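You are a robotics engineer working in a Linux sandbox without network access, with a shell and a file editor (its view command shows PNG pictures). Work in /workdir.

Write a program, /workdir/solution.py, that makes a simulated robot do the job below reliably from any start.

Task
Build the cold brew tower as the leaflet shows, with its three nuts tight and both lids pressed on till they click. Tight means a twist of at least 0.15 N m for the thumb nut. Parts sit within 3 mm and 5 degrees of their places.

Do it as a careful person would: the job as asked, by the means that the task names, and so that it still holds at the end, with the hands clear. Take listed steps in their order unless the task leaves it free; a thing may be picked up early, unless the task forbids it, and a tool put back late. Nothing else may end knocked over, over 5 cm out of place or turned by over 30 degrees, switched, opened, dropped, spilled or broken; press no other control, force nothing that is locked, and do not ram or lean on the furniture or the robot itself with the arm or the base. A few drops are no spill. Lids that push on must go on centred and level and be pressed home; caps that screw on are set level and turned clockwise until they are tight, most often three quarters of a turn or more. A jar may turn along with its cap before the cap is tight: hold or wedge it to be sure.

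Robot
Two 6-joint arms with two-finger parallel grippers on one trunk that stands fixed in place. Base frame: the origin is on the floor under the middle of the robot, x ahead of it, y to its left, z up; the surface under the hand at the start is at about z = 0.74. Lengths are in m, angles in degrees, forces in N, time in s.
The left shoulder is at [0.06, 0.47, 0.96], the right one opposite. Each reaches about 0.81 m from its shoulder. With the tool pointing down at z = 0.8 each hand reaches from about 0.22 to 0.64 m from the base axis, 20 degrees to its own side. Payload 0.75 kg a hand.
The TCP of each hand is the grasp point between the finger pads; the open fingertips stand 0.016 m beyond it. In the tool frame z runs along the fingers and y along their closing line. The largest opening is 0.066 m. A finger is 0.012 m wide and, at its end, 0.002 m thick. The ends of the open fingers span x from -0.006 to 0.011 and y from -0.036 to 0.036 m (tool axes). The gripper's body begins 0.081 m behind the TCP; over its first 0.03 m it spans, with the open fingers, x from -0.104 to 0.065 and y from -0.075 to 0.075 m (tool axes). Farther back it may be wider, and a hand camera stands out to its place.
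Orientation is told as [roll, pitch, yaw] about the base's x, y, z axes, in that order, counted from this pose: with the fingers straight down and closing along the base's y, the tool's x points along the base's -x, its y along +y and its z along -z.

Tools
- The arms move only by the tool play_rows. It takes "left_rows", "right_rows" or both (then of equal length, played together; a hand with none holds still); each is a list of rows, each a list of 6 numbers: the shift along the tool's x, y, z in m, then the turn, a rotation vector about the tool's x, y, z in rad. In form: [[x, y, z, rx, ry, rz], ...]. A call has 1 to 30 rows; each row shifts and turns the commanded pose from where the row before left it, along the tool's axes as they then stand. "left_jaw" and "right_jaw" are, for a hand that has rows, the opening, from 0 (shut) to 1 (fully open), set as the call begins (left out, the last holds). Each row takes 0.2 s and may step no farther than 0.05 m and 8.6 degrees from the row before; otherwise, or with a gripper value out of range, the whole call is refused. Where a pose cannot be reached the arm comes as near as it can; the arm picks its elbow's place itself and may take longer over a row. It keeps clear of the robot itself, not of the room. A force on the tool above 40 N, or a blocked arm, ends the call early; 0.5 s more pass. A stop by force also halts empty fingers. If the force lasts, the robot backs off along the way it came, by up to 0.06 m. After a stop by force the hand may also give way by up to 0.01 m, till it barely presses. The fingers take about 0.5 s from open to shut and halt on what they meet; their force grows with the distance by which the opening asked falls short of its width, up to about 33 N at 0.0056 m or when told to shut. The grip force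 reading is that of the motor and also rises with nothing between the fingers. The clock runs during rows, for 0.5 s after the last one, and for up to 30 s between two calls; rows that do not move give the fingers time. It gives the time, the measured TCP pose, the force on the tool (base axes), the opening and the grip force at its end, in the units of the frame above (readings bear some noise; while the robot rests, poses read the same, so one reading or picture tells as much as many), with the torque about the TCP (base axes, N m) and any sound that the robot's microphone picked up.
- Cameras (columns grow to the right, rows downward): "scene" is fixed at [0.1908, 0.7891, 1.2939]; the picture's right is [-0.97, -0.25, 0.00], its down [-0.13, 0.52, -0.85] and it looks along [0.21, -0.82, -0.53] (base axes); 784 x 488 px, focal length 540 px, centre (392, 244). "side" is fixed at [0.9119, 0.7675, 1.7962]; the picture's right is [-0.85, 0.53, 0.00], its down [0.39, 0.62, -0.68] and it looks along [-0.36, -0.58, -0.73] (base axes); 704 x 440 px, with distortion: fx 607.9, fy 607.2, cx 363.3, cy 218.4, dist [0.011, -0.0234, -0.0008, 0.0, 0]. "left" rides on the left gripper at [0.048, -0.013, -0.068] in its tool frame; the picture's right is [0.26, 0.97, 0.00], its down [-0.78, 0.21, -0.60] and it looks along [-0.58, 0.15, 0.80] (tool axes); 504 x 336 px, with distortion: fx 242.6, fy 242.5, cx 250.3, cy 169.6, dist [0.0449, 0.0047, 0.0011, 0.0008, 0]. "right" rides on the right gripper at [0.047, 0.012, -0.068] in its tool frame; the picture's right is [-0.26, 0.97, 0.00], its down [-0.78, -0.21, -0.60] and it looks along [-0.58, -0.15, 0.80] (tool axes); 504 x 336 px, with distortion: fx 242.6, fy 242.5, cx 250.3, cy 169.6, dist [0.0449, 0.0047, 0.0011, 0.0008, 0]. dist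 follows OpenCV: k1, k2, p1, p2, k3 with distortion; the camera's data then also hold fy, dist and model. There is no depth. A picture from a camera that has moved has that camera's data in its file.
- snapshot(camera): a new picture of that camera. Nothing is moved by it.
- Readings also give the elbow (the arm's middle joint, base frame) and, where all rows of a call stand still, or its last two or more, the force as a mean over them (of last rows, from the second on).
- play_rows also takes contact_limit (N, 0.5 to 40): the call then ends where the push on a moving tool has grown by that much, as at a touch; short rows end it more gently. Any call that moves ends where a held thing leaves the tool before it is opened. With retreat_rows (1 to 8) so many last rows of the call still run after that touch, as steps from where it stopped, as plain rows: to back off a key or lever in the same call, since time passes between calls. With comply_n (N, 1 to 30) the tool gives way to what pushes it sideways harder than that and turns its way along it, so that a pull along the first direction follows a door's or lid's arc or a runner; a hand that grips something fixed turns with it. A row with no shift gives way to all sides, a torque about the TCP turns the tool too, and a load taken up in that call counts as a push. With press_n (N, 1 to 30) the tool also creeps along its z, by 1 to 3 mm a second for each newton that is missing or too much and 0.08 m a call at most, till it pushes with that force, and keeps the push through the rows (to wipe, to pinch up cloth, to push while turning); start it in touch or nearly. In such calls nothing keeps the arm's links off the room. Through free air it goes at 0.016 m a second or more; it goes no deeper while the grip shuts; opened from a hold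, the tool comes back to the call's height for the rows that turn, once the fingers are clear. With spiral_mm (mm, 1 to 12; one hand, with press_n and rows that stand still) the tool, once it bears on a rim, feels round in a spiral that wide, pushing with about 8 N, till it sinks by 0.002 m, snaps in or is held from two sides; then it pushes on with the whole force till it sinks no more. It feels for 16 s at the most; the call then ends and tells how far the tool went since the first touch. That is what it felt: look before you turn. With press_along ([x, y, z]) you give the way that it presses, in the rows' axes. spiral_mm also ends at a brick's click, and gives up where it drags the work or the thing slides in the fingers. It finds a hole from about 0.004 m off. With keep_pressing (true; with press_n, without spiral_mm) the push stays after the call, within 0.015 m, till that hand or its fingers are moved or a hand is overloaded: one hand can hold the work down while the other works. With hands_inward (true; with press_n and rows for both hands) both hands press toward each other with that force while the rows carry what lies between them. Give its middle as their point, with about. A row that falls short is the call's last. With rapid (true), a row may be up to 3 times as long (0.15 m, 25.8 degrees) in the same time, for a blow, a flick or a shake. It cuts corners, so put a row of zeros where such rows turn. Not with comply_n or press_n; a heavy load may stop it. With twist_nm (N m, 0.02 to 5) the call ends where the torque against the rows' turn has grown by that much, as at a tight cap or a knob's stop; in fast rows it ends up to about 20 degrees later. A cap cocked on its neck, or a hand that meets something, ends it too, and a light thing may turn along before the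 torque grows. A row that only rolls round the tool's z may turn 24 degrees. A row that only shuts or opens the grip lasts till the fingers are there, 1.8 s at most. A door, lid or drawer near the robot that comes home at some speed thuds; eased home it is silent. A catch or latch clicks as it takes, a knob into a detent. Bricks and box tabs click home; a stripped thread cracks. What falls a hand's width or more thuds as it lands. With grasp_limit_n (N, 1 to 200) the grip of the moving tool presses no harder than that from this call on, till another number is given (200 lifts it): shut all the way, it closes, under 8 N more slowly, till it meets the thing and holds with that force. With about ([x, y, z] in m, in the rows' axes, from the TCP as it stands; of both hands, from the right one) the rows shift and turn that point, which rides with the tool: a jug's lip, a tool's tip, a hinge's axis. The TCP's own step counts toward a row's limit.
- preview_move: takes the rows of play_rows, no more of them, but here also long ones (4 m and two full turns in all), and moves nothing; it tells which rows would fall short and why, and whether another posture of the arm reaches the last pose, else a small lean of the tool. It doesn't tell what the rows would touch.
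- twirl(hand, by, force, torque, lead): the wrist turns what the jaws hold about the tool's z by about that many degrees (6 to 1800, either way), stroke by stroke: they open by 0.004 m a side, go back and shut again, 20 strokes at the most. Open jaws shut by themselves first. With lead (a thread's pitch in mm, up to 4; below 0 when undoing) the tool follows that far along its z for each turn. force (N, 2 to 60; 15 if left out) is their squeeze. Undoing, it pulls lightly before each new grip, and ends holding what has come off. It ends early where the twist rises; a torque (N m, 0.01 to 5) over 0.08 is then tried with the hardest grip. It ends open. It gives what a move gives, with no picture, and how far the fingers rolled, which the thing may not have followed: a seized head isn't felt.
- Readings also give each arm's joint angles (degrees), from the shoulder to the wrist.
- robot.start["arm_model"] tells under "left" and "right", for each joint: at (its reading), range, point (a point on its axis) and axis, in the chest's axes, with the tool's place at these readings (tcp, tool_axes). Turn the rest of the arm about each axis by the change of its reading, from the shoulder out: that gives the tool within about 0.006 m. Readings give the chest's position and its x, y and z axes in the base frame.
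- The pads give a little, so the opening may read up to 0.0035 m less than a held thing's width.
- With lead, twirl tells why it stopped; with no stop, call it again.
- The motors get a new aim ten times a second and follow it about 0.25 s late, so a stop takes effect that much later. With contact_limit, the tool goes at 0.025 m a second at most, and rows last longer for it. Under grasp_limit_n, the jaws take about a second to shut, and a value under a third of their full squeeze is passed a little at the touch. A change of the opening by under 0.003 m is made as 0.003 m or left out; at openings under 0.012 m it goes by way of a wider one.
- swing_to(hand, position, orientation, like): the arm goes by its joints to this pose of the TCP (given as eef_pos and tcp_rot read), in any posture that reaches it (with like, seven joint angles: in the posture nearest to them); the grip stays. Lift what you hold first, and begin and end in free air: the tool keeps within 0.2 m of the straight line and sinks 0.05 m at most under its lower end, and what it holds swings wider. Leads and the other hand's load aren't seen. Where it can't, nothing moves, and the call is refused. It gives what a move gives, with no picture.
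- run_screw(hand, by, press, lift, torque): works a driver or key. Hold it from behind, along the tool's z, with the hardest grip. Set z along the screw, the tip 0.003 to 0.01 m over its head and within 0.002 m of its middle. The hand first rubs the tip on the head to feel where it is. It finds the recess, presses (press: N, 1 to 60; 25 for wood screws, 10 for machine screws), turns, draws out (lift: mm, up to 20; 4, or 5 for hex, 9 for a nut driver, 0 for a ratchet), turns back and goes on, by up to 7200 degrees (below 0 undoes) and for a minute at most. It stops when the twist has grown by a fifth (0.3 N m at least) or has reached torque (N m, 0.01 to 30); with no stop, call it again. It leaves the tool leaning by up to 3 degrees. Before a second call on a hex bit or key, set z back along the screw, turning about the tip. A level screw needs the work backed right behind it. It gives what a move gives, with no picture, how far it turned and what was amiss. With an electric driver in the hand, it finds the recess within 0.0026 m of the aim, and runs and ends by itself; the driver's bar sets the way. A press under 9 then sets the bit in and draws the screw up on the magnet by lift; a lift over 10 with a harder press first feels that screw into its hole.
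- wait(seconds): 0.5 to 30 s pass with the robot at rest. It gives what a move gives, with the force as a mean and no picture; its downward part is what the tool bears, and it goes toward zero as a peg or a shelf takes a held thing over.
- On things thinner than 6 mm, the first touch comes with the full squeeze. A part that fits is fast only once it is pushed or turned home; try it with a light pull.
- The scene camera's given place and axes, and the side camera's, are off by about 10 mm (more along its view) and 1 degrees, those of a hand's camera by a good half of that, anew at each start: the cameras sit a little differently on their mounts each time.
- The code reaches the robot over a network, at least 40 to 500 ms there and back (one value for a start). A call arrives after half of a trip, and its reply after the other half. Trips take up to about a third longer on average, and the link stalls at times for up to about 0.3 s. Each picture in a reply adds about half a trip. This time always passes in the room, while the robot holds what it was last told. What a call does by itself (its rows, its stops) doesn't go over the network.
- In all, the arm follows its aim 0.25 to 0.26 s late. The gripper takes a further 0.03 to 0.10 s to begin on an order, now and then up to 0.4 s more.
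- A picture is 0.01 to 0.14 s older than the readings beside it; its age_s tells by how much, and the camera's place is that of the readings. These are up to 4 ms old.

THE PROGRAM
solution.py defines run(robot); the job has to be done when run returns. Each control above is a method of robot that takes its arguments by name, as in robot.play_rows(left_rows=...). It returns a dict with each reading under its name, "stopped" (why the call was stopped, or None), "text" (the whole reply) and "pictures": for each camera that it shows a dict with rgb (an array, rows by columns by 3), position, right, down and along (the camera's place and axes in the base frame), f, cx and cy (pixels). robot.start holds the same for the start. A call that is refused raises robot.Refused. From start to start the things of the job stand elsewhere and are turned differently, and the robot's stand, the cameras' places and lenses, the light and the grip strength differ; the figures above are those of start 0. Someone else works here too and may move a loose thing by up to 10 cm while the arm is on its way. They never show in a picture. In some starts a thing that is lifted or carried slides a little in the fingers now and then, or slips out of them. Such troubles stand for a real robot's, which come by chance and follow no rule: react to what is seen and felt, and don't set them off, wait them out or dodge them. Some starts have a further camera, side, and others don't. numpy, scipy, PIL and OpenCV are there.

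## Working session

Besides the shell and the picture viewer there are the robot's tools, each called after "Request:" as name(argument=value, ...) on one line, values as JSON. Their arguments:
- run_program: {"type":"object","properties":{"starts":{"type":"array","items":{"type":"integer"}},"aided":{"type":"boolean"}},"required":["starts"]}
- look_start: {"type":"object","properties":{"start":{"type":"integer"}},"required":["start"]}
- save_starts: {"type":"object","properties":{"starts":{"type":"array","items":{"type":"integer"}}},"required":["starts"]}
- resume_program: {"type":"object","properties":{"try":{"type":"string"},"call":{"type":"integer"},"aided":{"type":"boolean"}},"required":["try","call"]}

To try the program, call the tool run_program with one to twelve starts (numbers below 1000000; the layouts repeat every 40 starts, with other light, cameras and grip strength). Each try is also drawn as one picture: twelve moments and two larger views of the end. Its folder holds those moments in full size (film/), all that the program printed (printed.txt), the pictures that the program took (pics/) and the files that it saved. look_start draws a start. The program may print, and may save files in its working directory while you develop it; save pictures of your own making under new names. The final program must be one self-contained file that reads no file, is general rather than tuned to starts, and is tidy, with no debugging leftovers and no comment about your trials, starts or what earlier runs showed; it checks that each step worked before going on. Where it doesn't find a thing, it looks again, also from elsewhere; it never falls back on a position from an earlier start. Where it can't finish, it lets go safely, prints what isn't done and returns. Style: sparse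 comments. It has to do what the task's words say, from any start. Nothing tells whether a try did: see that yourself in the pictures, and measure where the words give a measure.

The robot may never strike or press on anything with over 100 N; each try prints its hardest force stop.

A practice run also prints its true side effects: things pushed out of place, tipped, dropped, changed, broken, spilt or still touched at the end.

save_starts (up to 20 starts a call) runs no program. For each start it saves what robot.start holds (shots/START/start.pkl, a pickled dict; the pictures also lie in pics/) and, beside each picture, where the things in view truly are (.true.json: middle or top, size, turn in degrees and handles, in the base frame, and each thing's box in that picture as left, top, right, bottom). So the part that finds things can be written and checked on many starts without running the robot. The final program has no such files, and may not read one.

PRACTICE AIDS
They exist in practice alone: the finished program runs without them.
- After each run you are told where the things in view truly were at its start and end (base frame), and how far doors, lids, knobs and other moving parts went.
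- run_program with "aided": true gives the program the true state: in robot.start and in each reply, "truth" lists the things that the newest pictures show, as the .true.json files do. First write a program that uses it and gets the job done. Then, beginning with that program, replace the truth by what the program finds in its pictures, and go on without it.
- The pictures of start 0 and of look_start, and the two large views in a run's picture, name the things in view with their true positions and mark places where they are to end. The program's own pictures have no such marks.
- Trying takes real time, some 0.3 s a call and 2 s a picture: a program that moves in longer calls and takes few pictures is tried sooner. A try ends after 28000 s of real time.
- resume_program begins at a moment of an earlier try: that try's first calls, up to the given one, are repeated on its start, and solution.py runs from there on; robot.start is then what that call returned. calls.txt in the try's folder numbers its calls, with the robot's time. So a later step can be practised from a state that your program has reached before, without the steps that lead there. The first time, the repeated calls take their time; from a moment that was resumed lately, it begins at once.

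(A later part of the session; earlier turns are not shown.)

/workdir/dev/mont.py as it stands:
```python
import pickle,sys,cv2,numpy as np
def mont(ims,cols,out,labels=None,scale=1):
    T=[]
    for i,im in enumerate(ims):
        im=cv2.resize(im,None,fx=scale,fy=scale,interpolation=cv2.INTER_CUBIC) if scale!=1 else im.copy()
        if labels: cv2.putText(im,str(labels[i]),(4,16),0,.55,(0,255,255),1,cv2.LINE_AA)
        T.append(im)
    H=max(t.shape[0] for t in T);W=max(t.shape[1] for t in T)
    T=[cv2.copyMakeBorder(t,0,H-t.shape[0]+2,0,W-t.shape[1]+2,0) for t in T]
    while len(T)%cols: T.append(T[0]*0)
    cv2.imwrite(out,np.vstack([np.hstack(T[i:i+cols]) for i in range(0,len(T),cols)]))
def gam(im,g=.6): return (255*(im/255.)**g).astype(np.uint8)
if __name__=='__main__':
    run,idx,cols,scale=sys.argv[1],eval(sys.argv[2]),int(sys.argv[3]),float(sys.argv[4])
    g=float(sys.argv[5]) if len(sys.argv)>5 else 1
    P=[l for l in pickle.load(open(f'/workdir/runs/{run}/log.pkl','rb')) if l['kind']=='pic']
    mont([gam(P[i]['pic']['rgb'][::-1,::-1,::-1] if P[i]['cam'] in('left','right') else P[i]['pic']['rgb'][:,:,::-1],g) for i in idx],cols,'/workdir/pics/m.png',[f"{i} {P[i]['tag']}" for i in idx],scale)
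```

```bash
cd /workdir; cat src/b_space.py src/c_arm.py
```

```text
# ---------------------------------------------------------------- clearance

# Cross-sections (z, x from, x to, y from, y to) in mm, in the axes of the right tool.
FINGER = [(15.5, -1, 9, 0, 2), (0, -8, 13, 0, 10), (-20, -17, 20, 1, 19), (-40, -25, 27, 2, 25),
          (-55, -30, 29, 3, 28), (-81, -21, 20, 3, 28)]
PALM = [[(-79, -26, 24, -75, 75), (-100, -30, 27, -75, 75), (-109, -30, 20, -75, 75)],
        [(-106, -40, 14, -20, 20), (-145, -43, 24, -27, 27), (-228, -30, 30, -32, 32)],
        [(-68, 55, 59, 4, 24), (-79, 44, 66, 4, 24), (-91, 48, 54, 4, 24)],
        [(-79, 20, 50, 8, 20), (-88, 20, 50, 8, 20)],
        [(-98, -110, -104, -23, 23), (-116, -121, -56, -23, 23), (-123, -123, -56, -23, 23), (-139, -92, -78, -23, 23)],
        [(-113, -70, -38, -16, 16), (-134, -70, -38, -16, 16)]]
FULLY_OPEN = 0.066
LINK_RADIUS = 0.04


def pieces(hand, width):
    half = width / MM / 2
    fingers = [[(z, x0, x1, side * (half + y0), side * (half + y1)) for z, x0, x1, y0, y1 in FINGER] for side in (1, -1)]
    mirror = np.array([1, 1, 1, 1, 1] if hand == "right" else [1, 1, 1, -1, -1])
    return [np.array(piece) * mirror * MM for piece in fingers + PALM]


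def spaced(a, b, step):
    return np.linspace(a, b, int(np.ceil(np.max(np.abs(np.subtract(b, a))) / step)) + 1)


def skin(sections, step):
    points = []
    levels = np.vstack([spaced(a, b, step)[1:] for a, b in zip(sections, sections[1:])])
    for i, (z, x0, x1, y0, y1) in enumerate([sections[0], *levels]):
        x, y = np.meshgrid(spaced(x0, x1, step), spaced(y0, y1, step))
        outside = np.ones(x.shape, bool)
        outside[1:-1, 1:-1] = i in (0, len(levels))
        points.append(np.column_stack([x[outside], y[outside], np.full(outside.sum(), z)]))
    return np.vstack(points)


@functools.lru_cache(None)
def hand_points(hand, width_mm, fine):
    steps = [0.005, 0.005, 0.009, 0.014, 0.008, 0.01, 0.009, 0.01] if fine else [0.02] * 8
    return np.vstack([skin(piece, step) for piece, step in zip(pieces(hand, width_mm * MM), steps)])


@functools.lru_cache(None)
def hand_planes(hand, width_mm):
    return [ConvexHull(skin(piece, 1.0)).equations for piece in pieces(hand, width_mm * MM)]


def gap_to_rings(points, rings):
    """Distance from points to upright rings, each (x, y, inner radius, outer radius, low, high)."""
    if not len(rings):
        return np.ones(points.shape[:-1])
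    x, y, z = np.moveaxis(points.astype(np.float32), -1, 0)[..., None]
    cx, cy, inner, outer, low, high = np.asarray(rings, np.float32).T
    r = np.sqrt((x - cx) ** 2 + (y - cy) ** 2)
    return np.maximum(np.maximum(r - outer, inner - r), np.maximum(z - high, low - z)).min(-1)


def gap_to_segment(points, a, b):
    t = np.clip((points - a) @ (b - a) / ((b - a) @ (b - a)), 0, 1)
    return norm(points - a - t[..., None] * (b - a))


class Space:
    """What one arm has to keep clear of, as things stand now."""

    def __init__(self, arm, rings, leaflet, width=None, load=True, other=True):
        self.hand, self.leaflet = arm.hand, leaflet
        self.rings = np.array([[*SHOULDER[h][:2], 0, 0.085, 0, 0.99] for h in SHOULDER] + list(rings))
        self.points = {fine: arm.points(fine, width, load) for fine in (True, False)}
        self.other = other and cKDTree(carry(arm.partner.pose, arm.partner.points(True)))
        self.other_links = links(arm.partner.hand, arm.partner.q)[1][[0, 2, 3]]

    def gap(self, points):
        x, y, z = np.moveaxis(points, -1, 0)
        centre, normal = self.leaflet
        behind = np.maximum((centre - points) @ normal, np.maximum(z - 1.01, np.abs(y - centre[1]) - 0.24))
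        gap = np.minimum(np.minimum(z - TABLE + 0.006, behind), np.maximum(x - 0.215, z - 0.84))
        near = norm(self.rings[:, :2] - points.reshape(-1, 3)[:, :2].mean(0)) < self.rings[:, 3] + 0.33
        gap = np.minimum(gap, gap_to_rings(points, self.rings[near]))
        for a, b in zip(self.other_links, self.other_links[1:]):
            gap = np.minimum(gap, gap_to_segment(points, a, b) - LINK_RADIUS)
        if self.other:
            gap = np.minimum(gap, self.other.query(points, distance_upper_bound=0.08)[0])
        return gap

    def clearance(self, q, fine=True):
        tool, (shoulder, _, elbow, wrist, _, _), _ = links(self.hand, q)
        points = carry(tool, self.points[fine])
        forearm = self.gap(np.linspace(elbow, wrist, 10)).min() - LINK_RADIUS
        own = gap_to_segment(points, shoulder, elbow).min() - LINK_RADIUS
        return min(self.gap(points).min(), forearm, own)

    def free(self, a, b, margin):
        """Whether the joints can go straight from a to b."""
        lever = np.array([0.75, 0.75, 0.55, 0.2, 0.22, 0.12]) @ np.abs(b - a)
        t = 0.0
        while t < 1:
            q = a + t * (b - a)
            gap = self.clearance(q, False) - 0.012
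            if gap < margin:
                gap = self.clearance(q)
            if gap < margin:
                return False
            t += max(min(gap, 0.06) - margin / 2, 0.008) / max(lever, 1e-6)
        return True

    def route(self, start, goal):
        """Corners of a free path for the joints, both ends included."""
        ends = min(self.clearance(start), self.clearance(goal))
        margin = min(0.022, 0.8 * ends) if ends > 0 else ends - MM
        if self.free(start, goal, margin):
            return [start, goal]
        trees = [[[start]], [[goal]]]
        for tree, height in itertools.product(trees, (0.04, 0.1, 0.18, 0.27)):
            root = tree[0][0]
            for back in (0.0, 0.4, 1.0):
                pose = forward(self.hand, root)
                q = joints(self.hand, shifted(pose, height * (UP - back * heading(root[0]))), root)
                if q is not None and leeway(q) > 0 and self.free(root, q, margin):
                    tree.append([root, q])
                    break
        pairs = sorted(itertools.product(*trees), key=lambda pair: len(pair[0]) + len(pair[1]))
        for out, back in pairs[1:]:
            if self.free(out[-1], back[-1], margin):
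                return out + back[::-1]
        return self.wander(trees, margin)

    def wander(self, trees, margin):
        rng = np.random.default_rng(0)
        for step in range(600):
            mine, theirs = trees[step % 2], trees[1 - step % 2]
            wish = rng.uniform(LOWEST, HIGHEST) * [0.7, 0.7, 0.9, 0.6, 1, 0.7]
            branch = min(mine, key=lambda b: norm(b[-1] - wish))
            q = branch[-1] + (wish - branch[-1]) * min(1, rng.uniform(0.15, 1) / norm(wish - branch[-1]))
            if leeway(q) < 0 or not self.free(branch[-1], q, margin):
                continue
            mine.append(branch + [q])
            meeting = min(theirs, key=lambda b: norm(b[-1] - q))
            if self.free(q, meeting[-1], margin):
                path = (mine[-1] + meeting[::-1])[::-1 if step % 2 else 1]
                short = path[:1]
                while len(path) > 1:
                    path = path[next(i for i in range(len(path) - 1, 0, -1)
                                     if i == 1 or self.free(path[0], path[i], margin)):]
                    short.append(path[0])
                return short
        raise Trouble(f"no free way for the {self.hand} arm")


# ---------------------------------------------------------------- arms

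SINGULAR = 7 * DEG


def from_reading(position, angles):
    return frame(Rotation.from_euler("xyz", angles, degrees=True).as_matrix() @ DOWN, position)


def lag(hand, q):
    """How far gravity carries each joint past its order, and how far friction holds it back."""
    load = gravity_torque(hand, q)
    sag = load * [0, 0.143, 0.15, 1.3, 0.5, 0] + [0, 0.25, 0, 0, 0, 0]
    band = np.abs(load) * [0, 0.0925, 0, 0, 0, 0] + [0.24, 0.05, 0.48, 0.1, 0.15, 0.5]
    return sag * DEG, band * DEG


class Arm:
    """One arm, moved in terms of its true joint angles."""

    def __init__(self, robot, hand):
        self.robot, self.hand = robot, hand
        self.partner = self.load = self.order = None
        self.offset, self.push, self.extra = np.zeros(6), np.zeros(6), np.zeros((2, 6))
        self.heard = ""
        self.read(robot.start)
        self.mount = inverse(self.pose) @ camera_pose(robot.start["pictures"][hand])
        self.nominal_mount = self.mount

    @property
    def q(self):
        return self.reading + self.offset

    @property
    def pose(self):
        return forward(self.hand, self.q)

    def points(self, fine, width=None, load=True):
        points = hand_points(self.hand, round((self.width if width is None else width) / MM), fine)
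        return np.vstack([points, carry(self.load.seat, self.load.shape.skin)]) if load and self.load else points

    def read(self, reply):
        q = np.radians(np.delete(reply[self.hand + "_joint angles"], 2)) * SENSE[self.hand]
        told, model = from_reading(reply[self.hand + "_eef_pos"], reply[self.hand + "_tcp_rot"]), forward(self.hand, q)
        miss = np.r_[told[:3, 3] - model[:3, 3], to_rotvec(told[:3, :3] @ model[:3, :3].T)]
        weight = np.repeat([10.0, 1.0], 3)
        j = jacobian(self.hand, q) * weight[:, None]
        self.reading = q + np.linalg.solve(j.T @ j + np.eye(6), j.T @ (miss * weight))
        self.width = reply[self.hand + "_grip_width"]
        self.force = np.array(reply[self.hand + "_wrist_force"])

    def take(self, reply):
        self.read(reply)
        self.partner.read(reply)
        self.heard += " ".join(str(value) for key, value in reply.items() if "sound" in key or "hear" in key)
        amiss = reply["stopped"] or next((key for key in reply if "out of reach" in key), None)
        if amiss:
            self.order = None
            raise Halted(str(amiss))

    def orders(self, path):
        """Orders that bring the joints along a path in spite of sag and friction."""
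        sag, band = lag(self.hand, path)
        at, orders = self.q, []
        for q, down, drag in zip(path, sag, band):
            moving = np.abs(q - at) > 0.045 * DEG
            wanted = np.where(q > at, drag + self.extra[0], -drag + self.extra[1])
            self.push = np.where(moving, wanted, self.push)
            at = np.where(moving, q, at)
            orders.append(at - self.offset - down + self.push)
        return np.array(orders)

    def swing(self, q):
        order = self.orders(np.array([q]))[0]
        pose = forward(self.hand, order)
        angles = Rotation.from_matrix(pose[:3, :3] @ DOWN.T).as_euler("xyz", degrees=True)
        like = np.insert(np.degrees(order) * SENSE[self.hand], 2, 0)
        reply = self.robot.swing_to(hand=self.hand, position=pose[:3, 3].tolist(), orientation=angles.tolist(),
                                    like=like.tolist())
        self.order = order
        self.take(reply)

    def send(self, orders, **options):
        if self.order is None:
            self.swing(self.q)
        poses = [forward(self.hand, self.order)]
        for pose in forward(self.hand, orders):
            distance, angle = apart(poses[-1], pose)
            poses.extend(blend(poses[-1], pose, 1 + int(max(distance / 0.048, angle / (8.4 * DEG)))))
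        steps = inverse(np.array(poses[:-1])) @ poses[1:]
        rows = np.hstack([steps[:, :3, 3], to_rotvec(steps[:, :3, :3])])
        self.order = orders[-1]
        for chunk in np.array_split(rows, 1 + (len(rows) - 1) // 30):
            self.take(self.robot.play_rows(**{self.hand + "_rows": chunk.tolist()}, **options))

    def follow(self, path, speed=0.18):
        """Goes through a dense path of joint angles, easing in and out."""
        path = np.vstack([self.q, path])
        poses = forward(self.hand, path)
        distance, angle = apart(poses[:-1], poses[1:])
        effort = np.maximum(np.maximum(distance, 0.27 * angle), 0.2 * np.abs(np.diff(path, axis=0)).max(1))
        rows = np.r_[0, np.cumsum(effort / (0.2 * speed) + 1e-9)]
        count = int(rows[-1] + (2.5 if speed > 0.05 else 1))
        pace = np.minimum(np.minimum(np.arange(count) + 1, count - np.arange(count)), 3 if speed > 0.05 else 1)
        marks = np.cumsum(pace) / pace.sum() * rows[-1]
        self.send(self.orders(np.column_stack([np.interp(marks, rows, angles) for angles in path.T])))

    def go(self, goal, speed=0.18):
        """Straight in the joints; the stretch where the wrist is straight is left to swing_to."""
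        start = self.q
        self.extra *= 0.5
        if start[4] * goal[4] < 0 or min(abs(start[4]), abs(goal[4])) < SINGULAR:
            line = np.linspace(start, goal, 100)
            inside = np.flatnonzero(np.abs(line[:, 4]) < SINGULAR)
            if inside[0] > 10:
                self.follow(line[:inside[0]], speed)
            if inside[-1] > 85:
                return self.swing(goal)
            self.swing(line[inside[-1]])
        self.follow(np.linspace(self.q, goal, 30), speed)

    def line(self, goal, speed=0.08):
        """The tool goes straight to a pose."""
        distance, angle = apart(self.pose, goal)
        path = trace(self.hand, blend(self.pose, goal, 1 + int(max(distance / 0.005, angle / (2 * DEG)))), self.q)
        if path is None or leeway(path) < -2 * DEG:
            raise Trouble(f"out of the {self.hand} arm's reach")
        self.follow(path, speed)

    def settle(self, goal, within=0.5 * MM, tries=6):
        """Small moves till the tool is at the pose; tells whether it got there."""
        q = joints(self.hand, goal, self.q)
        if q is None:
            raise Trouble(f"out of the {self.hand} arm's reach")
        for attempt in range(tries + 1):
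            distance, angle = apart(self.pose, goal)
            if distance < within and angle < within / 0.08 or attempt == tries:
                return distance < 2 * within
            before = self.q
            self.send(self.orders(np.array([q, q])))
            tried = np.abs(q - before) > 0.045 * DEG
            side = (q < before).astype(int)
            self.extra[side, range(6)] += tried * np.clip(0.8 * (q - self.q), -0.25 * DEG, 0.25 * DEG)
            self.extra = np.clip(self.extra, -0.7 * DEG, 0.7 * DEG)

    def jaws(self, width, force=200.0):
        if self.order is None:
            self.swing(self.q)
        jaw = float(np.clip(width / FULLY_OPEN, 0, 1))
        self.take(self.robot.play_rows(**{self.hand + "_rows": [[0.0] * 6], self.hand + "_jaw": jaw},
                                       grasp_limit_n=force))

    def look(self):
        return View(self, self.robot.snapshot(camera=self.hand)["pictures"][self.hand])
```

```bash
cd /workdir; cat src/d_view.py; cat dev/harness.py dev/mk.sh dev/lib.py dev/x1.py
```

```text
# ---------------------------------------------------------------- cameras

def camera_pose(picture):
    u, _, v = np.linalg.svd(np.column_stack([picture["right"], picture["down"], picture["along"]]))
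    return frame(u @ v, picture["position"])


class View:
    """A picture of a hand's camera, with the state of both arms."""

    def __init__(self, arm, picture):
        self.arm, self.rgb = arm, np.asarray(picture["rgb"])
        self.focal = np.array([picture["f"], picture.get("fy", picture["f"])])
        self.centre = np.array([picture["cx"], picture["cy"]])
        self.bend = np.asarray(picture.get("dist", np.zeros(5)), float)
        self.readings = {a.hand: a.reading for a in (arm, arm.partner)}
        self.widths = {a.hand: a.width for a in (arm, arm.partner)}
        self.play = np.zeros(6)
        self.locate()

    def locate(self):
        arm = self.arm
        self.tools = {a.hand: forward(a.hand, self.readings[a.hand] + a.offset) for a in (arm, arm.partner)}
        self.q = self.readings[arm.hand] + arm.offset + self.play
        self.pose = forward(arm.hand, self.q) @ arm.mount
        self.eye = self.pose[:3, 3]

    def project(self, points):
        """Pixels of points; those behind or far beside the camera end outside the picture."""
        p = (points - self.eye) @ self.pose[:3, :3]
        depth = np.maximum(p[..., 2], 0.5 * np.hypot(p[..., 0], p[..., 1]) + 1e-9)
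        x, y = p[..., 0] / depth, p[..., 1] / depth
        k1, k2, p1, p2, k3 = self.bend
        r = x * x + y * y
        gain = 1 + r * (k1 + r * (k2 + r * k3))
        return self.centre + self.focal * np.stack([x * gain + 2 * p1 * x * y + p2 * (r + 2 * x * x),
                                                    y * gain + 2 * p2 * x * y + p1 * (r + 2 * y * y)], -1)

    def straightened(self, pixels):
        matrix = np.column_stack([np.vstack([np.diag(self.focal), [0, 0]]), [*self.centre, 1]])
        return cv2.undistortPoints(np.reshape(pixels, (-1, 1, 2)).astype(float), matrix, self.bend).reshape(-1, 2)

    def onto(self, flat, centre, normal):
        """Where the rays through straightened pixels meet a plane."""
        rays = np.column_stack([flat, np.ones(len(flat))]) @ self.pose[:3, :3].T
        return self.eye + rays * ((centre - self.eye) @ normal / (rays @ normal))[:, None]

    def sample(self, image, pixels, order=cv2.INTER_LINEAR):
        grid = np.asarray(pixels, np.float32)
        return cv2.remap(image, grid if grid.ndim == 3 else grid[:, None], None, order).reshape(
            grid.shape[:-1] + image.shape[2:])


def sighting(arm, point, azimuth, slant, distance, roll=0.0, low=12 * DEG):
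    """The tool's pose from which its camera sees a point, low off the picture's middle and so clear of the fingers.

    slant is the angle between the line of sight and straight down."""
    sight = turn(1, low) @ arm.mount[:3, 2]
    axis = np.cross(sight, UP)
    axes = aim(azimuth, slant, roll)
    rotation = axes @ from_rotvec(unit(axis) * np.arcsin(norm(axis)))
    return frame(rotation, point - distance * axes[:, 2] - rotation @ arm.mount[:3, 3])


# ---------------------------------------------------------------- calibration on the leaflet

PRIOR = np.r_[np.full(6, 3 * DEG), np.full(3, 7 * MM), np.full(3, 0.6 * DEG)]
ENCODER = 0.035 * DEG


def camera_jacobian(arm, q):
    """The camera's shift and turn, in its own axes, for the joints' and the mount's errors."""
    pose = forward(arm.hand, q) @ arm.mount
    return np.hstack([np.kron(np.eye(2), pose[:3, :3].T) @ jacobian(arm.hand, q, pose[:3, 3]), np.eye(6)])


def skew(v):
    return np.cross(np.eye(3), v[..., None, :])


def telling_poses(arm, space, centre, count, rng):
    """Postures with the leaflet in view that together tell most about the arm's errors."""
    pool = []
    for azimuth, slant, distance, roll, aside in rng.uniform([-75, 25, 0.24, -65, -0.08], [75, 72, 0.5, 65, 0.08], (900, 5)):
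        q = joints(arm.hand, sighting(arm, centre + [0, aside, 0], azimuth * DEG, slant * DEG, distance, roll * DEG))
        if q is not None and leeway(q) > 8 * DEG and q[4] > 20 * DEG and space.clearance(q, False) > 0.02:
            pose = forward(arm.hand, q) @ arm.mount
            back, lever = pose[:3, :3].T, pose[:3, 3] - centre
            world = np.block([[back, -back @ skew(lever), (back @ lever)[:, None]], [0 * back, back, np.zeros((3, 1))]])
            j = camera_jacobian(arm, q)
            noise = ENCODER**2 * j[:, :6] @ j[:, :6].T + np.diag(np.repeat([0.2 * MM, 0.04 * DEG], 3) ** 2)
            j = np.hstack([j, world])
            pool.append((q, j.T @ np.linalg.solve(noise, j)))
    known, chosen = np.diag(np.r_[PRIOR**-2, np.ones(7)]), []
    for _ in range(min(count, len(pool))):
        q, gain = pool.pop(int(np.argmax([np.linalg.slogdet(known + gain)[1] for _, gain in pool])))
        known = known + gain
        chosen.append(q)
    tour = [arm.q]
    while chosen:
        tour.append(chosen.pop(int(np.argmin([np.abs(q - tour[-1]).max() for q in chosen]))))
    return tour[1:]


def grey_and_mask(view):
    grey = view.rgb.mean(2).astype(np.float32)
    dark = (grey < 0.4 * np.percentile(grey, 97)).astype(np.uint8)
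    return grey, 1 - cv2.dilate(cv2.morphologyEx(dark, cv2.MORPH_OPEN, np.ones((7, 7))), np.ones((7, 7)))


def matched_points(views, leaflet):
    """Sightings (view, point, straightened pixel) of features that two pictures share."""
    sift, found = cv2.SIFT_create(900, contrastThreshold=0.015), []
    for view in views:
        grey, mask = grey_and_mask(view)
        keys, codes = sift.detectAndCompute(grey.astype(np.uint8), mask)
        if len(keys) > 20:
            flat = view.straightened(np.array([key.pt for key in keys]) - 0.25)
            found.append((view, flat, np.sqrt(codes / codes.sum(1, keepdims=True))))
    sightings, points = {view: ([], []) for view in views}, []
    for (one, flat_a, codes_a), (two, flat_b, codes_b) in itertools.combinations(found, 2):
        alike = codes_a @ codes_b.T
        best = alike.argmax(1)
        second, first = np.sqrt(np.maximum(2 - 2 * np.partition(alike, -2, 1)[:, -2:], 0)).T
        a = np.flatnonzero((first < 0.8 * second) & (alike.argmax(0)[best] == np.arange(len(best))))
        if len(a) < 18:
            continue
        agree = cv2.findHomography(flat_a[a], flat_b[best[a]], cv2.RANSAC, 1.2 / one.focal[0])[1]
        a = a[agree.ravel() > 0] if agree is not None else []
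        if len(a) < 18:
            continue
        a = a[np.linspace(0, len(a) - 1, 14).astype(int)]
        here, there = one.onto(flat_a[a], *leaflet), two.onto(flat_b[best[a]], *leaflet)
        if np.median(norm(here - there)) < 0.15:
            for view, flat in ((one, flat_a[a]), (two, flat_b[best[a]])):
                sightings[view][0].extend(range(len(points), len(points) + len(a)))
                sightings[view][1].extend(flat)
            points.extend((here + there) / 2)
    return sightings, np.array(points)


def tracked_points(views, leaflet):
    """Sightings of corners in a mosaic of the leaflet, to a small part of a pixel."""
    centre, normal = leaflet
    across = unit(np.cross(normal, UP))
    axes = np.array([across, np.cross(normal, across)]) * MM
    size = np.array([520, 380])
    grid = centre + (np.dstack(np.meshgrid(*map(np.arange, size))) - size / 2) @ axes
    layers = []
    for view in views:
        pixels = view.project(grid)
        grey, mask = grey_and_mask(view)
        grey, mask = view.sample(grey, pixels, cv2.INTER_CUBIC), view.sample(mask, pixels, cv2.INTER_NEAREST)
        light = cv2.GaussianBlur(grey * mask, (0, 0), 8) / (cv2.GaussianBlur(mask * 1.0, (0, 0), 8) + 1e-6)
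        reach = norm(grid - view.eye)
        grain = reach / view.focal[0] / MM / np.maximum((grid - view.eye) @ normal / reach, 0.05) ** 0.7
        layers.append((((grey / (light + 5) - 1) * mask).astype(np.float32), mask, grain, grey))
    weights = [mask / grain**3 for _, mask, grain, _ in layers]
    mosaic, shade = (np.float32(sum(w * layer[k] for w, layer in zip(weights, layers)) / (sum(weights) + 1e-9)) for k in (0, 3))
    paper = (shade > 0.8 * np.percentile(shade, 90)).astype(np.uint8)
    paper = cv2.erode(cv2.morphologyEx(paper, cv2.MORPH_CLOSE, np.ones((41, 41))), np.ones((15, 15)))
    corners = cv2.goodFeaturesToTrack(mosaic, 300, 0.02, 12, mask=paper, blockSize=9)
    if corners is None:
        raise Trouble("the leaflet can't be made out")
    sightings = {}
    for view, (layer, mask, grain, _) in zip(views, layers):
        soft = cv2.GaussianBlur(mosaic, (0, 0), np.clip(0.6 * np.median(grain), 0.5, 3))
        pair = [np.clip(128 + 200 * image, 0, 255).astype(np.uint8) for image in (soft, layer)]
        moved, kept, _ = cv2.calcOpticalFlowPyrLK(*pair, corners, None, winSize=(21, 21), maxLevel=1, criteria=(3, 30, 0.005))
        whole = cv2.erode(mask, np.ones((25, 25)))
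        ids = [i for i, (old, new) in enumerate(zip(corners[:, 0].tolist(), moved[:, 0].tolist()))
               if kept[i] and whole[int(old[1]), int(old[0])] and cv2.matchTemplate(
                   cv2.getRectSubPix(soft, (21, 21), old), cv2.getRectSubPix(layer, (21, 21), new), cv2.TM_CCOEFF_NORMED) > 0.85]
        if len(ids) >= 12:
            sightings[view] = (ids, view.straightened(view.project(centre + (moved[ids, 0] - size / 2) @ axes)))
    return sightings, centre + (corners[:, 0] - size / 2) @ axes


def solve_bundle(normal, right, free):
    """Solves normal equations whose unknowns after the first free ones are points that don't share terms."""
    normal = normal.tocsr()
    points, mixed = normal[free:, free:].tobsr((3, 3)), normal[free:, :free]
    points.data = np.linalg.inv(points.data)
    carried = points @ mixed
    head = np.linalg.solve((normal[:free, :free] - mixed.T @ carried).toarray(), right[:free] - carried.T @ right[free:])
    return np.r_[head, points @ right[free:] - carried @ head]


def adjust(arms, sightings, points, scales):
    """Bundle adjustment of joint offsets, camera mounts and points; gives the points that fit well."""
    views = [view for view, (ids, _) in sightings.items() if len(ids)]
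    if min(sum(view.arm is arm for view in views) for arm in arms) < 4:
        raise Trouble("the leaflet is seen too seldom")
    first, free = points.copy(), 24 + 6 * len(views)
    stiffness = np.r_[PRIOR, PRIOR, np.full(free - 24, ENCODER), np.full(points.size, 0.1)] ** -2
    for scale in scales:
        blocks, misses, fits = [], [], np.zeros(len(points))
        for k, view in enumerate(views):
            ids, flat = map(np.array, sightings[view])
            p = (points[ids] - view.eye) @ view.pose[:3, :3]
            seen = p[:, :2] / p[:, 2:]
            miss = (flat - seen) * view.focal[0]
            weight = (1 / np.hypot(scale, norm(miss)))[:, None]
            np.add.at(fits, ids, norm(miss) < 2 * scale)
            slope = np.dstack([np.broadcast_to(np.eye(2), (len(p), 2, 2)), -seen]) * (view.focal[0] * weight / p[:, 2:])[..., None]
            camera = np.dstack([-slope, slope @ skew(p)]) @ camera_jacobian(view.arm, view.q)
            values = np.dstack([camera, camera[..., :6], slope @ view.pose[:3, :3].T]).reshape(-1, 21)
            own = np.r_[12 * arms.index(view.arm) + np.arange(12), 24 + 6 * k + np.arange(6)]
            columns = np.repeat(np.column_stack([np.tile(own, (len(p), 1)), free + 3 * ids[:, None] + np.arange(3)]), 2, 0)
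            blocks.append(sparse.csr_matrix((values.ravel(), columns.ravel(), 21 * np.arange(len(values) + 1)),
                                            (len(values), len(stiffness))))
            misses.append((miss * weight).ravel())
        drift = [inverse(arm.nominal_mount) @ arm.mount for arm in arms]
        state = np.concatenate([np.r_[arm.offset, d[:3, 3], to_rotvec(d[:3, :3])] for arm, d in zip(arms, drift)]
                               + [view.play for view in views] + [(points - first).ravel()])
        j = sparse.vstack(blocks)
        step = solve_bundle(j.T @ j + sparse.diags(stiffness), j.T @ np.concatenate(misses) - stiffness * state, free)
        for arm, change in zip(arms, step[:24].reshape(2, 12)):
            arm.offset, arm.mount = arm.offset + change[:6], twisted(arm.mount, change[6:])
        for view, change in zip(views, step[24:free].reshape(-1, 6)):
            view.play = view.play + change
        for view in sightings:
            view.locate()
        points = points + step[free:].reshape(-1, 3)
    return points[fits >= 2], np.sqrt(np.mean([view.play**2 for view in views]))


def plane_through(points, centre, normal):
    for slack in (0.06, 0.02, 0.008, 0.003):
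        near = points[np.abs((points - centre) @ normal) < slack]
        if len(near) < 40:
            raise Trouble("the leaflet can't be made out")
        centre = near.mean(0)
        normal = np.linalg.svd(near - centre, full_matrices=False)[2][2]
    middle = np.percentile(near, [2, 98], axis=0).mean(0)
    return middle - normal * ((middle - centre) @ normal), normal * np.sign(normal[0])


def calibrate(arms, views, leaflet):
    """Finds the arms' and cameras' errors; gives the leaflet's middle and normal."""
    points, _ = adjust(arms, *matched_points(views, leaflet), scales=(20, 10, 5, 3, 2, 1, 1, 0.5, 0.5))
    leaflet = plane_through(points, np.median(points, 0), leaflet[1])
    for _ in range(2):
        points, play = adjust(arms, *tracked_points(views, leaflet), scales=(1, 0.4, 0.2, 0.2))
        leaflet = plane_through(points, *leaflet)
    if play > 1.5 * ENCODER:
        raise Trouble("the cameras and the joints don't agree")
    return leaflet


# ================================================================ DEV HARNESS (not in the final program)
import sys as _sys, types as _types, pickle as _pickle, time as _time, traceback as _tb, os as _os
np.set_printoptions(precision=2, suppress=True, linewidth=200)
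_mod = _sys.modules.setdefault('sol', _types.ModuleType('sol'))
def _register():
    for _k, _v in list(globals().items()):
        if isinstance(_v, type) and _v.__module__ in (globals().get('__name__'), 'builtins', 'sol') and _k[0] != '_' and _v.__name__ == _k:
            try: _v.__module__ = 'sol'; setattr(_mod, _k, _v)
            except TypeError: pass
class Rec:
    def __init__(s, robot):
        s.r = robot; s.start = robot.start; s.Refused = getattr(robot, 'Refused', Exception); s.n = 0; s.log = []; s.t = robot.start.get('time', 0); s.truth = robot.start.get('truth')
    def __getattr__(s, name):
        if name.startswith('__'): raise AttributeError(name)
        f = getattr(s.r, name)
        def call(**kw):
            s.n += 1
            try: o = f(**kw)
            except Exception as e:
                say('REFUSED', name, repr(e)[:300]); raise
            s.t = o.get('time', s.t)
            if 'truth' in o: s.truth = o['truth']
            s.log.append((s.n, name, kw, {k: v for k, v in o.items() if k not in ('pictures', 'text')}))
            odd = {k: v for k, v in o.items() if v is not None and k not in ('text', 'time', 'pictures', 'truth', 'taken', 'chest position', 'chest axes') and not k.startswith(('left_', 'right_')) and 'joints allow' not in k}
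            if odd: say('ODD', name, odd)
            return o
        return call
    def __reduce__(s): return (type(None), ())
REC = None; LINES = []; KEEP = []
def say(*a):
    LINES.append(f"[{REC.n if REC else 0} {REC.t if REC else 0:.0f}] " + ' '.join(str(x) for x in a))
    if not REC: print(LINES[-1])
def save(name, obj):
    _register(); _pickle.dump(obj, open(name + '.pkl', 'wb'))
def harnessed(fn):
    def run(robot):
        global REC
        REC = Rec(robot); t = _time.time()
        try: fn(REC)
        except BaseException: say(_tb.format_exc()); print(_tb.format_exc()[-900:])
        finally:
            say('real', round(_time.time() - t), 'cpu', round(_time.process_time()))
            open('say.txt', 'w').write('\n'.join(LINES) + '\n'); save('calls', REC.log); save('keep', KEEP); print(LINES[-1])
    return run
#!/bin/sh
cd /workdir; cat src/*.py dev/harness.py "dev/$1" > solution.py; python3 -m py_compile solution.py
import glob,sys,types,pickle,json,time
_m=sys.modules.setdefault('sol',types.ModuleType('sol'))
for _f in sorted(glob.glob('/workdir/src/*.py'))+['/workdir/dev/harness.py']: exec(compile(open(_f).read(),_f,'exec'),_m.__dict__)
globals().update({k:v for k,v in _m.__dict__.items() if not k.startswith('__')})
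sol=_m
sys.path.insert(0,'/workdir/dev')
from mont import mont,gam
def rundir(n): return glob.glob(f'/workdir/runs/{int(n):03d}_*')[0]
def ld(n,name): return pickle.load(open(f'{rundir(n)}/{name}.pkl','rb'))
def upright(v,g=.7): return gam(np.ascontiguousarray(v.rgb[::-1,::-1,::-1]),g)
def ld(n,name,s=None): return pickle.load(open(glob.glob(f'/workdir/runs/{int(n):03d}_start{"*" if s is None else s}')[0]+f'/{name}.pkl','rb'))
PARK = {h: np.radians([s * 12, -22, 105, 0, 85, 0]) for h, s in (("left", 1), ("right", -1))}
@harnessed
def run(robot):
    try: say('read', len(open('/workdir/dev/mk.sh').read()))
    except Exception as e: say('cannot read', e)
    say(_os.getcwd(), _os.cpu_count())
    arms = [Arm(robot, h) for h in SHOULDER]
    arms[0].partner, arms[1].partner = arms[1], arms[0]
    leaflet = (np.array([.79, -.08, .87]), unit(np.array([.87, 0, -.5])))
    rings = [(0.48, -0.02, 0, 0.27, 0, 0.985), (0.7, 0, 0, 0.75, 0, 0.85)]
    def travel(arm, q):
        r = Space(arm, rings, leaflet).route(arm.q, q)
        for c in r[1:]: arm.go(c)
        say('travel', arm.hand, len(r), np.degrees(arm.q - q), round(apart(arm.pose, forward(arm.hand, q))[0] * 1000, 1))
    for arm in arms:
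        arm.swing(arm.q - [0, max(0.02, (1.06 - arm.pose[2, 3]) / 0.45), 0, 0, 0, 0])
    for arm in arms: travel(arm, PARK[arm.hand])
    views = []
    rng = np.random.default_rng(0)
    for arm in arms:
        for q in telling_poses(arm, Space(arm, rings, leaflet), leaflet[0], 11, rng):
            travel(arm, q); views.append(arm.look())
        travel(arm, PARK[arm.hand])
    save('cal', views)
    leaflet = calibrate(arms, views, leaflet)
    say(leaflet, np.degrees(np.std([v.play for v in views], 0)) * 100)
    for a in arms:
        d = inverse(a.nominal_mount) @ a.mount
        say(np.degrees(a.offset), d[:3, 3] * 1000, np.degrees(to_rotvec(d[:3, :3])))
    survey = []; truths = []
    for arm, ys in zip(arms, ((0.47, 0.3, 0.13, -0.02), (-0.62, -0.46, -0.3, -0.14))):
        spots = [(0.36, y) for y in ys] + [(0.56, y) for y in ys[::-1]]
        for x, y in spots:
            space = Space(arm, rings, leaflet); p = np.array([x, y + 0.5 * (leaflet[0][1] + 0.08), 0.76]); best = None
            radial = bearing(p - SHOULDER[arm.hand])
            for az, sl, d in itertools.product(np.radians([0, -20, 20, -40, 40]), np.radians([15, 25, 35, 45, 55]), (0.25, 0.29, 0.33, 0.38, 0.44)):
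                q = joints(arm.hand, sighting(arm, p, radial + az, sl, d))
                if q is None or leeway(q) < 5 * DEG or q[4] < 15 * DEG or space.clearance(q, False) < 0.025: continue
                cost = d + 0.1 * abs(sl - 22 * DEG) + 0.02 * abs(az)
                if best is None or cost < best[0]: best = (cost, q, d, sl)
            if best is None: continue
            say('survey', x, y, best[2], best[3] / DEG)
            travel(arm, best[1]); survey.append(arm.look()); truths.append(robot.truth)
            if SETTLE and len(survey) % 3 == 0:
                for shift in ([0, 0, 0], rng.normal(0, 0.0015, 3), [0, 0, -0.004]):
                    goal = shifted(forward(arm.hand, best[1]) if not any(shift) else goal, shift); e = []
                    for k in range(5):
                        e.append(apart(arm.pose, goal)[0] * 1000); arm.settle(goal, 0.01 * MM, 1)
                    say('settle', np.array(e + [apart(arm.pose, goal)[0] * 1000]), np.degrees(arm.q - joints(arm.hand, goal, arm.q)))
        travel(arm, PARK[arm.hand])
    save('survey', (arms, leaflet, views, survey, truths))
SETTLE = True
```

View /workdir/start0/pics/000_scene.png

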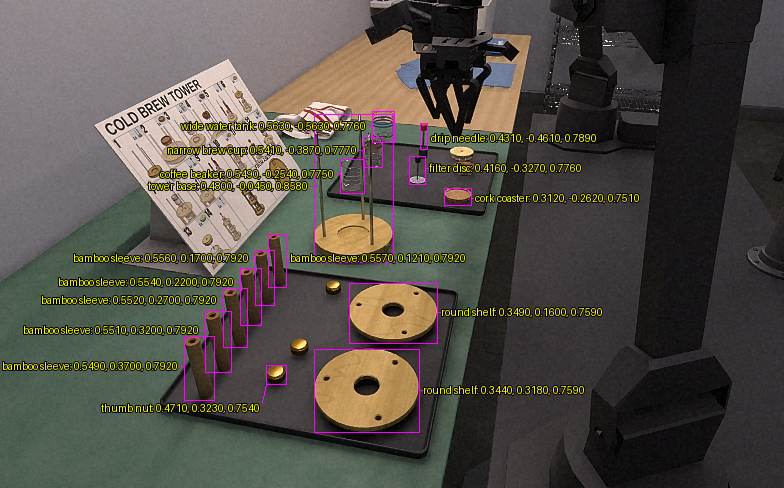

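View /workdir/start0/pics/000_side.png

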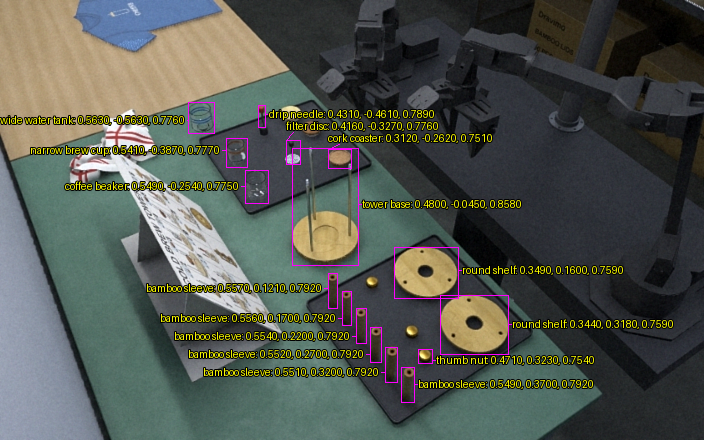

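```bash
cd /workdir; ls pics runs runs/008_start8 shots/0 shots/0/pics 2>/dev/null| head -120; cat dev/fake0.py dev/mont.py dev/plot.py dev/a1.py dev/x2.py; cat shots/0/pics/*side.true.json | head -c 1500
```

```text
pics:
leaf.png
m.png
m0.png
m1.png

runs:
003_start0
004_start0
005_start0
006_start0
007_start0
008_start14
008_start20
008_start23
008_start8
009_start23
010_start23

runs/008_start8:
cal.pkl
calls.pkl
calls.txt
film
film.png
keep.pkl
pics
printed.txt
say.txt
solution.py
survey.pkl

shots/0:
pics
start.pkl

shots/0/pics:
000_left.json
000_left.png
000_left.true.json
000_right.json
000_right.png
000_right.true.json
000_scene.json
000_scene.png
000_scene.true.json
000_side.json
000_side.png
000_side.true.json
from lib import *
import os
os.chdir('/tmp')
class Fake:
    Refused=Exception
    def __init__(s,n):
        s.start=pickle.load(open(f'/workdir/shots/{n}/start.pkl','rb'));s.t=0
        s.q={h:np.radians(np.delete(s.start[h+'_joint angles'],2))*SENSE[h] for h in SHOULDER};s.w={h:.066 for h in SHOULDER}
    def reply(s):
        o={'stopped':None,'time':s.t}
        for h,q in s.q.items():
            q=q+lag(h,q)[0];T=forward(h,q)
            o.update({h+'_joint angles':np.insert(np.degrees(q)*SENSE[h],2,0),h+'_eef_pos':T[:3,3],h+'_tcp_rot':Rotation.from_matrix(T[:3,:3]@DOWN.T).as_euler('xyz',degrees=True),h+'_grip_width':s.w[h],h+'_wrist_force':[0,0,0]})
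        return o
    def swing_to(s,hand,position,orientation,like):
        s.q[hand]=joints(hand,from_reading(position,orientation),np.radians(np.delete(like,2))*SENSE[hand]);s.t+=2;return s.reply()
    def play_rows(s,**kw):
        for h in SHOULDER:
            rows=kw.get(h+'_rows')
            if rows is None: continue
            assert 1<=len(rows)<=30
            T=forward(h,s.q[h])
            for r in np.array(rows):
                assert norm(r[:3])<=.05 and norm(r[3:])<=8.6*DEG
                T=twisted(T,r);s.q[h]=joints(h,T,s.q[h]);assert s.q[h] is not None
            s.t+=.2*len(rows)+.6
        return s.reply()
    def snapshot(s,camera): return {'pictures':s.start['pictures']}
if __name__=='__main__':
    sol.calibrate=lambda a,v,l:l
    exec(open('/workdir/dev/'+sys.argv[1]).read(),sol.__dict__);sol.SETTLE=False
    sol.run(Fake(int(sys.argv[2])))
import pickle,sys,cv2,numpy as np
def mont(ims,cols,out,labels=None,scale=1):
    T=[]
    for i,im in enumerate(ims):
        im=cv2.resize(im,None,fx=scale,fy=scale,interpolation=cv2.INTER_CUBIC) if scale!=1 else im.copy()
        if labels: cv2.putText(im,str(labels[i]),(4,16),0,.55,(0,255,255),1,cv2.LINE_AA)
        T.append(im)
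    H=max(t.shape[0] for t in T);W=max(t.shape[1] for t in T)
    T=[cv2.copyMakeBorder(t,0,H-t.shape[0]+2,0,W-t.shape[1]+2,0) for t in T]
    while len(T)%cols: T.append(T[0]*0)
    cv2.imwrite(out,np.vstack([np.hstack(T[i:i+cols]) for i in range(0,len(T),cols)]))
def gam(im,g=.6): return (255*(im/255.)**g).astype(np.uint8)
if __name__=='__main__':
    run,idx,cols,scale=sys.argv[1],eval(sys.argv[2]),int(sys.argv[3]),float(sys.argv[4])
    g=float(sys.argv[5]) if len(sys.argv)>5 else 1
    P=[l for l in pickle.load(open(f'/workdir/runs/{run}/log.pkl','rb')) if l['kind']=='pic']
    mont([gam(P[i]['pic']['rgb'][::-1,::-1,::-1] if P[i]['cam'] in('left','right') else P[i]['pic']['rgb'][:,:,::-1],g) for i in idx],cols,'/workdir/pics/m.png',[f"{i} {P[i]['tag']}" for i in idx],scale)
import cv2,numpy as np
def panel(series,title='',W=520,H=300):
    im=np.full((H,W,3),255,np.uint8);X=np.concatenate([np.ravel(s[0]) for s in series]);Y=np.concatenate([np.ravel(s[1]) for s in series])
    x0,x1,y0,y1=X.min(),X.max()+1e-9,Y.min(),Y.max()+1e-9
    f=lambda x,y:(int(50+(x-x0)/(x1-x0)*(W-60)),int(H-22-(y-y0)/(y1-y0)*(H-45)))
    for y in np.linspace(y0,y1,5): cv2.line(im,f(x0,y),f(x1,y),(225,)*3);cv2.putText(im,f'{y:.2f}',(0,f(0,y)[1]+4),0,.4,(0,0,0),1,cv2.LINE_AA)
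    for x in np.linspace(x0,x1,5): cv2.putText(im,f'{x:.2f}',(f(x,0)[0]-25,H-5),0,.4,(0,0,0),1,cv2.LINE_AA)
    if y0<0<y1: cv2.line(im,f(x0,0),f(x1,0),(150,)*3)
    C=[(0,0,220),(220,0,0),(0,160,0),(0,150,220),(180,0,180),(100,100,100)]
    for k,s in enumerate(series):
        P=[f(x,y) for x,y in zip(s[0],s[1])]
        for p in P: cv2.circle(im,p,2,C[k%6],-1)
        if len(s)>2:
            for a,b in zip(P,P[1:]): cv2.line(im,a,b,C[k%6])
    cv2.putText(im,title,(55,14),0,.5,(0,0,0),1,cv2.LINE_AA);return im
from lib import *
def series(n,s):
    C=ld(n,'calls',s);cmd={};out=[]
    class R: start=pickle.load(open(f'/workdir/shots/{s%40}/start.pkl','rb'))
    A={h:Arm(R,h) for h in SHOULDER}
    for k,name,kw,o in C:
        if name=='snapshot': continue
        if name=='swing_to':
            h=kw['hand'];cmd[h]=joints(h,from_reading(kw['position'],kw['orientation']),np.radians(np.delete(kw['like'],2))*SENSE[h]);rows=[]
        else:
            h='left' if 'left_rows' in kw else 'right';rows=kw[h+'_rows'];T=forward(h,cmd[h])
            for r in rows: T=twisted(T,np.array(r));cmd[h]=joints(h,T,cmd[h])
        for a in A.values(): a.read(o)
        out.append((k,h,len(rows),cmd[h].copy(),A[h].reading.copy(),A['left' if h=='right' else 'right'].reading.copy(),o))
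    return out
if __name__=='__main__':
    S=series(8,23)
    for (k0,_,_,c0,r0,p0,_),(k,h,n,c,r,p,o) in zip(S,S[1:]):
        if 126<=k<=140 or 148<=k<=163: print(k,n,'dc',np.degrees(c-c0),'dr',np.degrees(r-r0),'lag',np.degrees(r-c-lag(h,c)[0]),np.degrees(abs(p-p0)).max().round(2))
PARK = {h: np.radians([s * 12, -22, 105, 0, 85, 0]) for h, s in (("left", 1), ("right", -1))}
@harnessed
def run(robot):
    arms = [Arm(robot, h) for h in SHOULDER]
    arms[0].partner, arms[1].partner = arms[1], arms[0]
    for arm in arms:
        arm.swing(arm.q - [0, max(0.02, (1.06 - arm.pose[2, 3]) / 0.45), 0, 0, 0, 0])
    for arm in arms: arm.go(PARK[arm.hand])
    for a in arms: a.go(joints(a.hand, frame(aim(0.0, 30 * DEG), SHOULDER[a.hand] + [0.45, 0, 0.05])))
    T = [forward(a.hand, a.order) for a in arms]
    def do(tag, rows):
        o = robot.play_rows(left_rows=[list(map(float, rows[0]))], right_rows=[list(map(float, rows[1]))])
        for i, a in enumerate(arms): a.read(o); T[i] = twisted(T[i], rows[i])
        KEEP.append((tag, [joints(a.hand, t) for a, t in zip(arms, T)], [a.q for a in arms], list(T)))
    def wr(axis, ang):
        t = frame(None, [0, 0, -HAND]) @ frame(turn(axis, ang)) @ frame(None, [0, 0, HAND]); return np.r_[t[:3, 3], to_rotvec(t[:3, :3])]
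    e = np.eye(6)
    for s in [1] * 40 + [-1] * 40: do('a', [wr(1, s * 0.06 * DEG), e[4] * s * 0.06 * DEG])
    for s in [1] * 40 + [-1] * 40: do('b', [e[1] * s * 0.2 * MM, e[3] * s * 0.06 * DEG])
    for s in [1, -1] * 15: do('c', [wr(1, s * 1.0 * DEG), e[5] * s * 3 * DEG])
{"time_s": 0.0, "things": [{"name": "tower base", "centre": [0.48, -0.045, 0.858], "size": [0.15, 0.15, 0.235], "yaw": 57.0, "tilt": 0, "foot_top_z": [0.74, 0.975], "box": [292, 148, 358, 265]}, {"name": "bamboo sleeve", "centre": [0.549, 0.37, 0.792], "size": [0.018, 0.017, 0.095], "yaw": 92.0, "tilt": 0, "foot_top_z": [0.745, 0.84], "box": [401, 367, 414, 402]}, {"name": "bamboo sleeve", "centre": [0.551, 0.32, 0.792], "size": [0.018, 0.017, 0.095], "yaw": 92.0, "tilt": 0, "foot_top_z": [0.745, 0.84], "box": [385, 347, 397, 382]}, {"name": "bamboo sleeve", "centre": [0.552, 0.27, 0.792], "size": [0.018, 0.017, 0.095], "yaw": 92.0, "tilt": 0, "foot_top_z": [0.745, 0.84], "box": [370, 327, 381, 362]}, {"name": "bamboo sleeve", "centre": [0.554, 0.22, 0.792], "size": [0.018, 0.017, 0.095], "yaw": 92.0, "tilt": 0, "foot_top_z": [0.745, 0.84], "box": [356, 308, 366, 343]}, {"name": "bamboo sleeve", "centre": [0.556, 0.17, 0.792], "size": [0.018, 0.017, 0.095], "yaw": 92.0, "tilt": 0, "foot_top_z": [0.745, 0.84], "box": [342, 291, 351, 325]}, {"name": "bamboo sleeve", "centre": [0.557, 0.121, 0.792], "size": [0.018, 0.017, 0.095], "yaw": 92.0, "tilt": 0, "foot_top_z": [0.745, 0.84], "box": [328, 273, 337, 308]}, {"name": "round shelf", "centre": [0.344, 0.318, 0.759], "size": [0.136, 0.136, 0.008], "yaw": -88.0, "tilt": 0, "foot_top_z": [0.755, 0.763], "box": [440, 295, 508, 354]}, {"name": "round shelf", "centre": [0.349, 0.16, 0.759], "size": [0.136, 0.136, 0.008], "yaw": -88.0
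```

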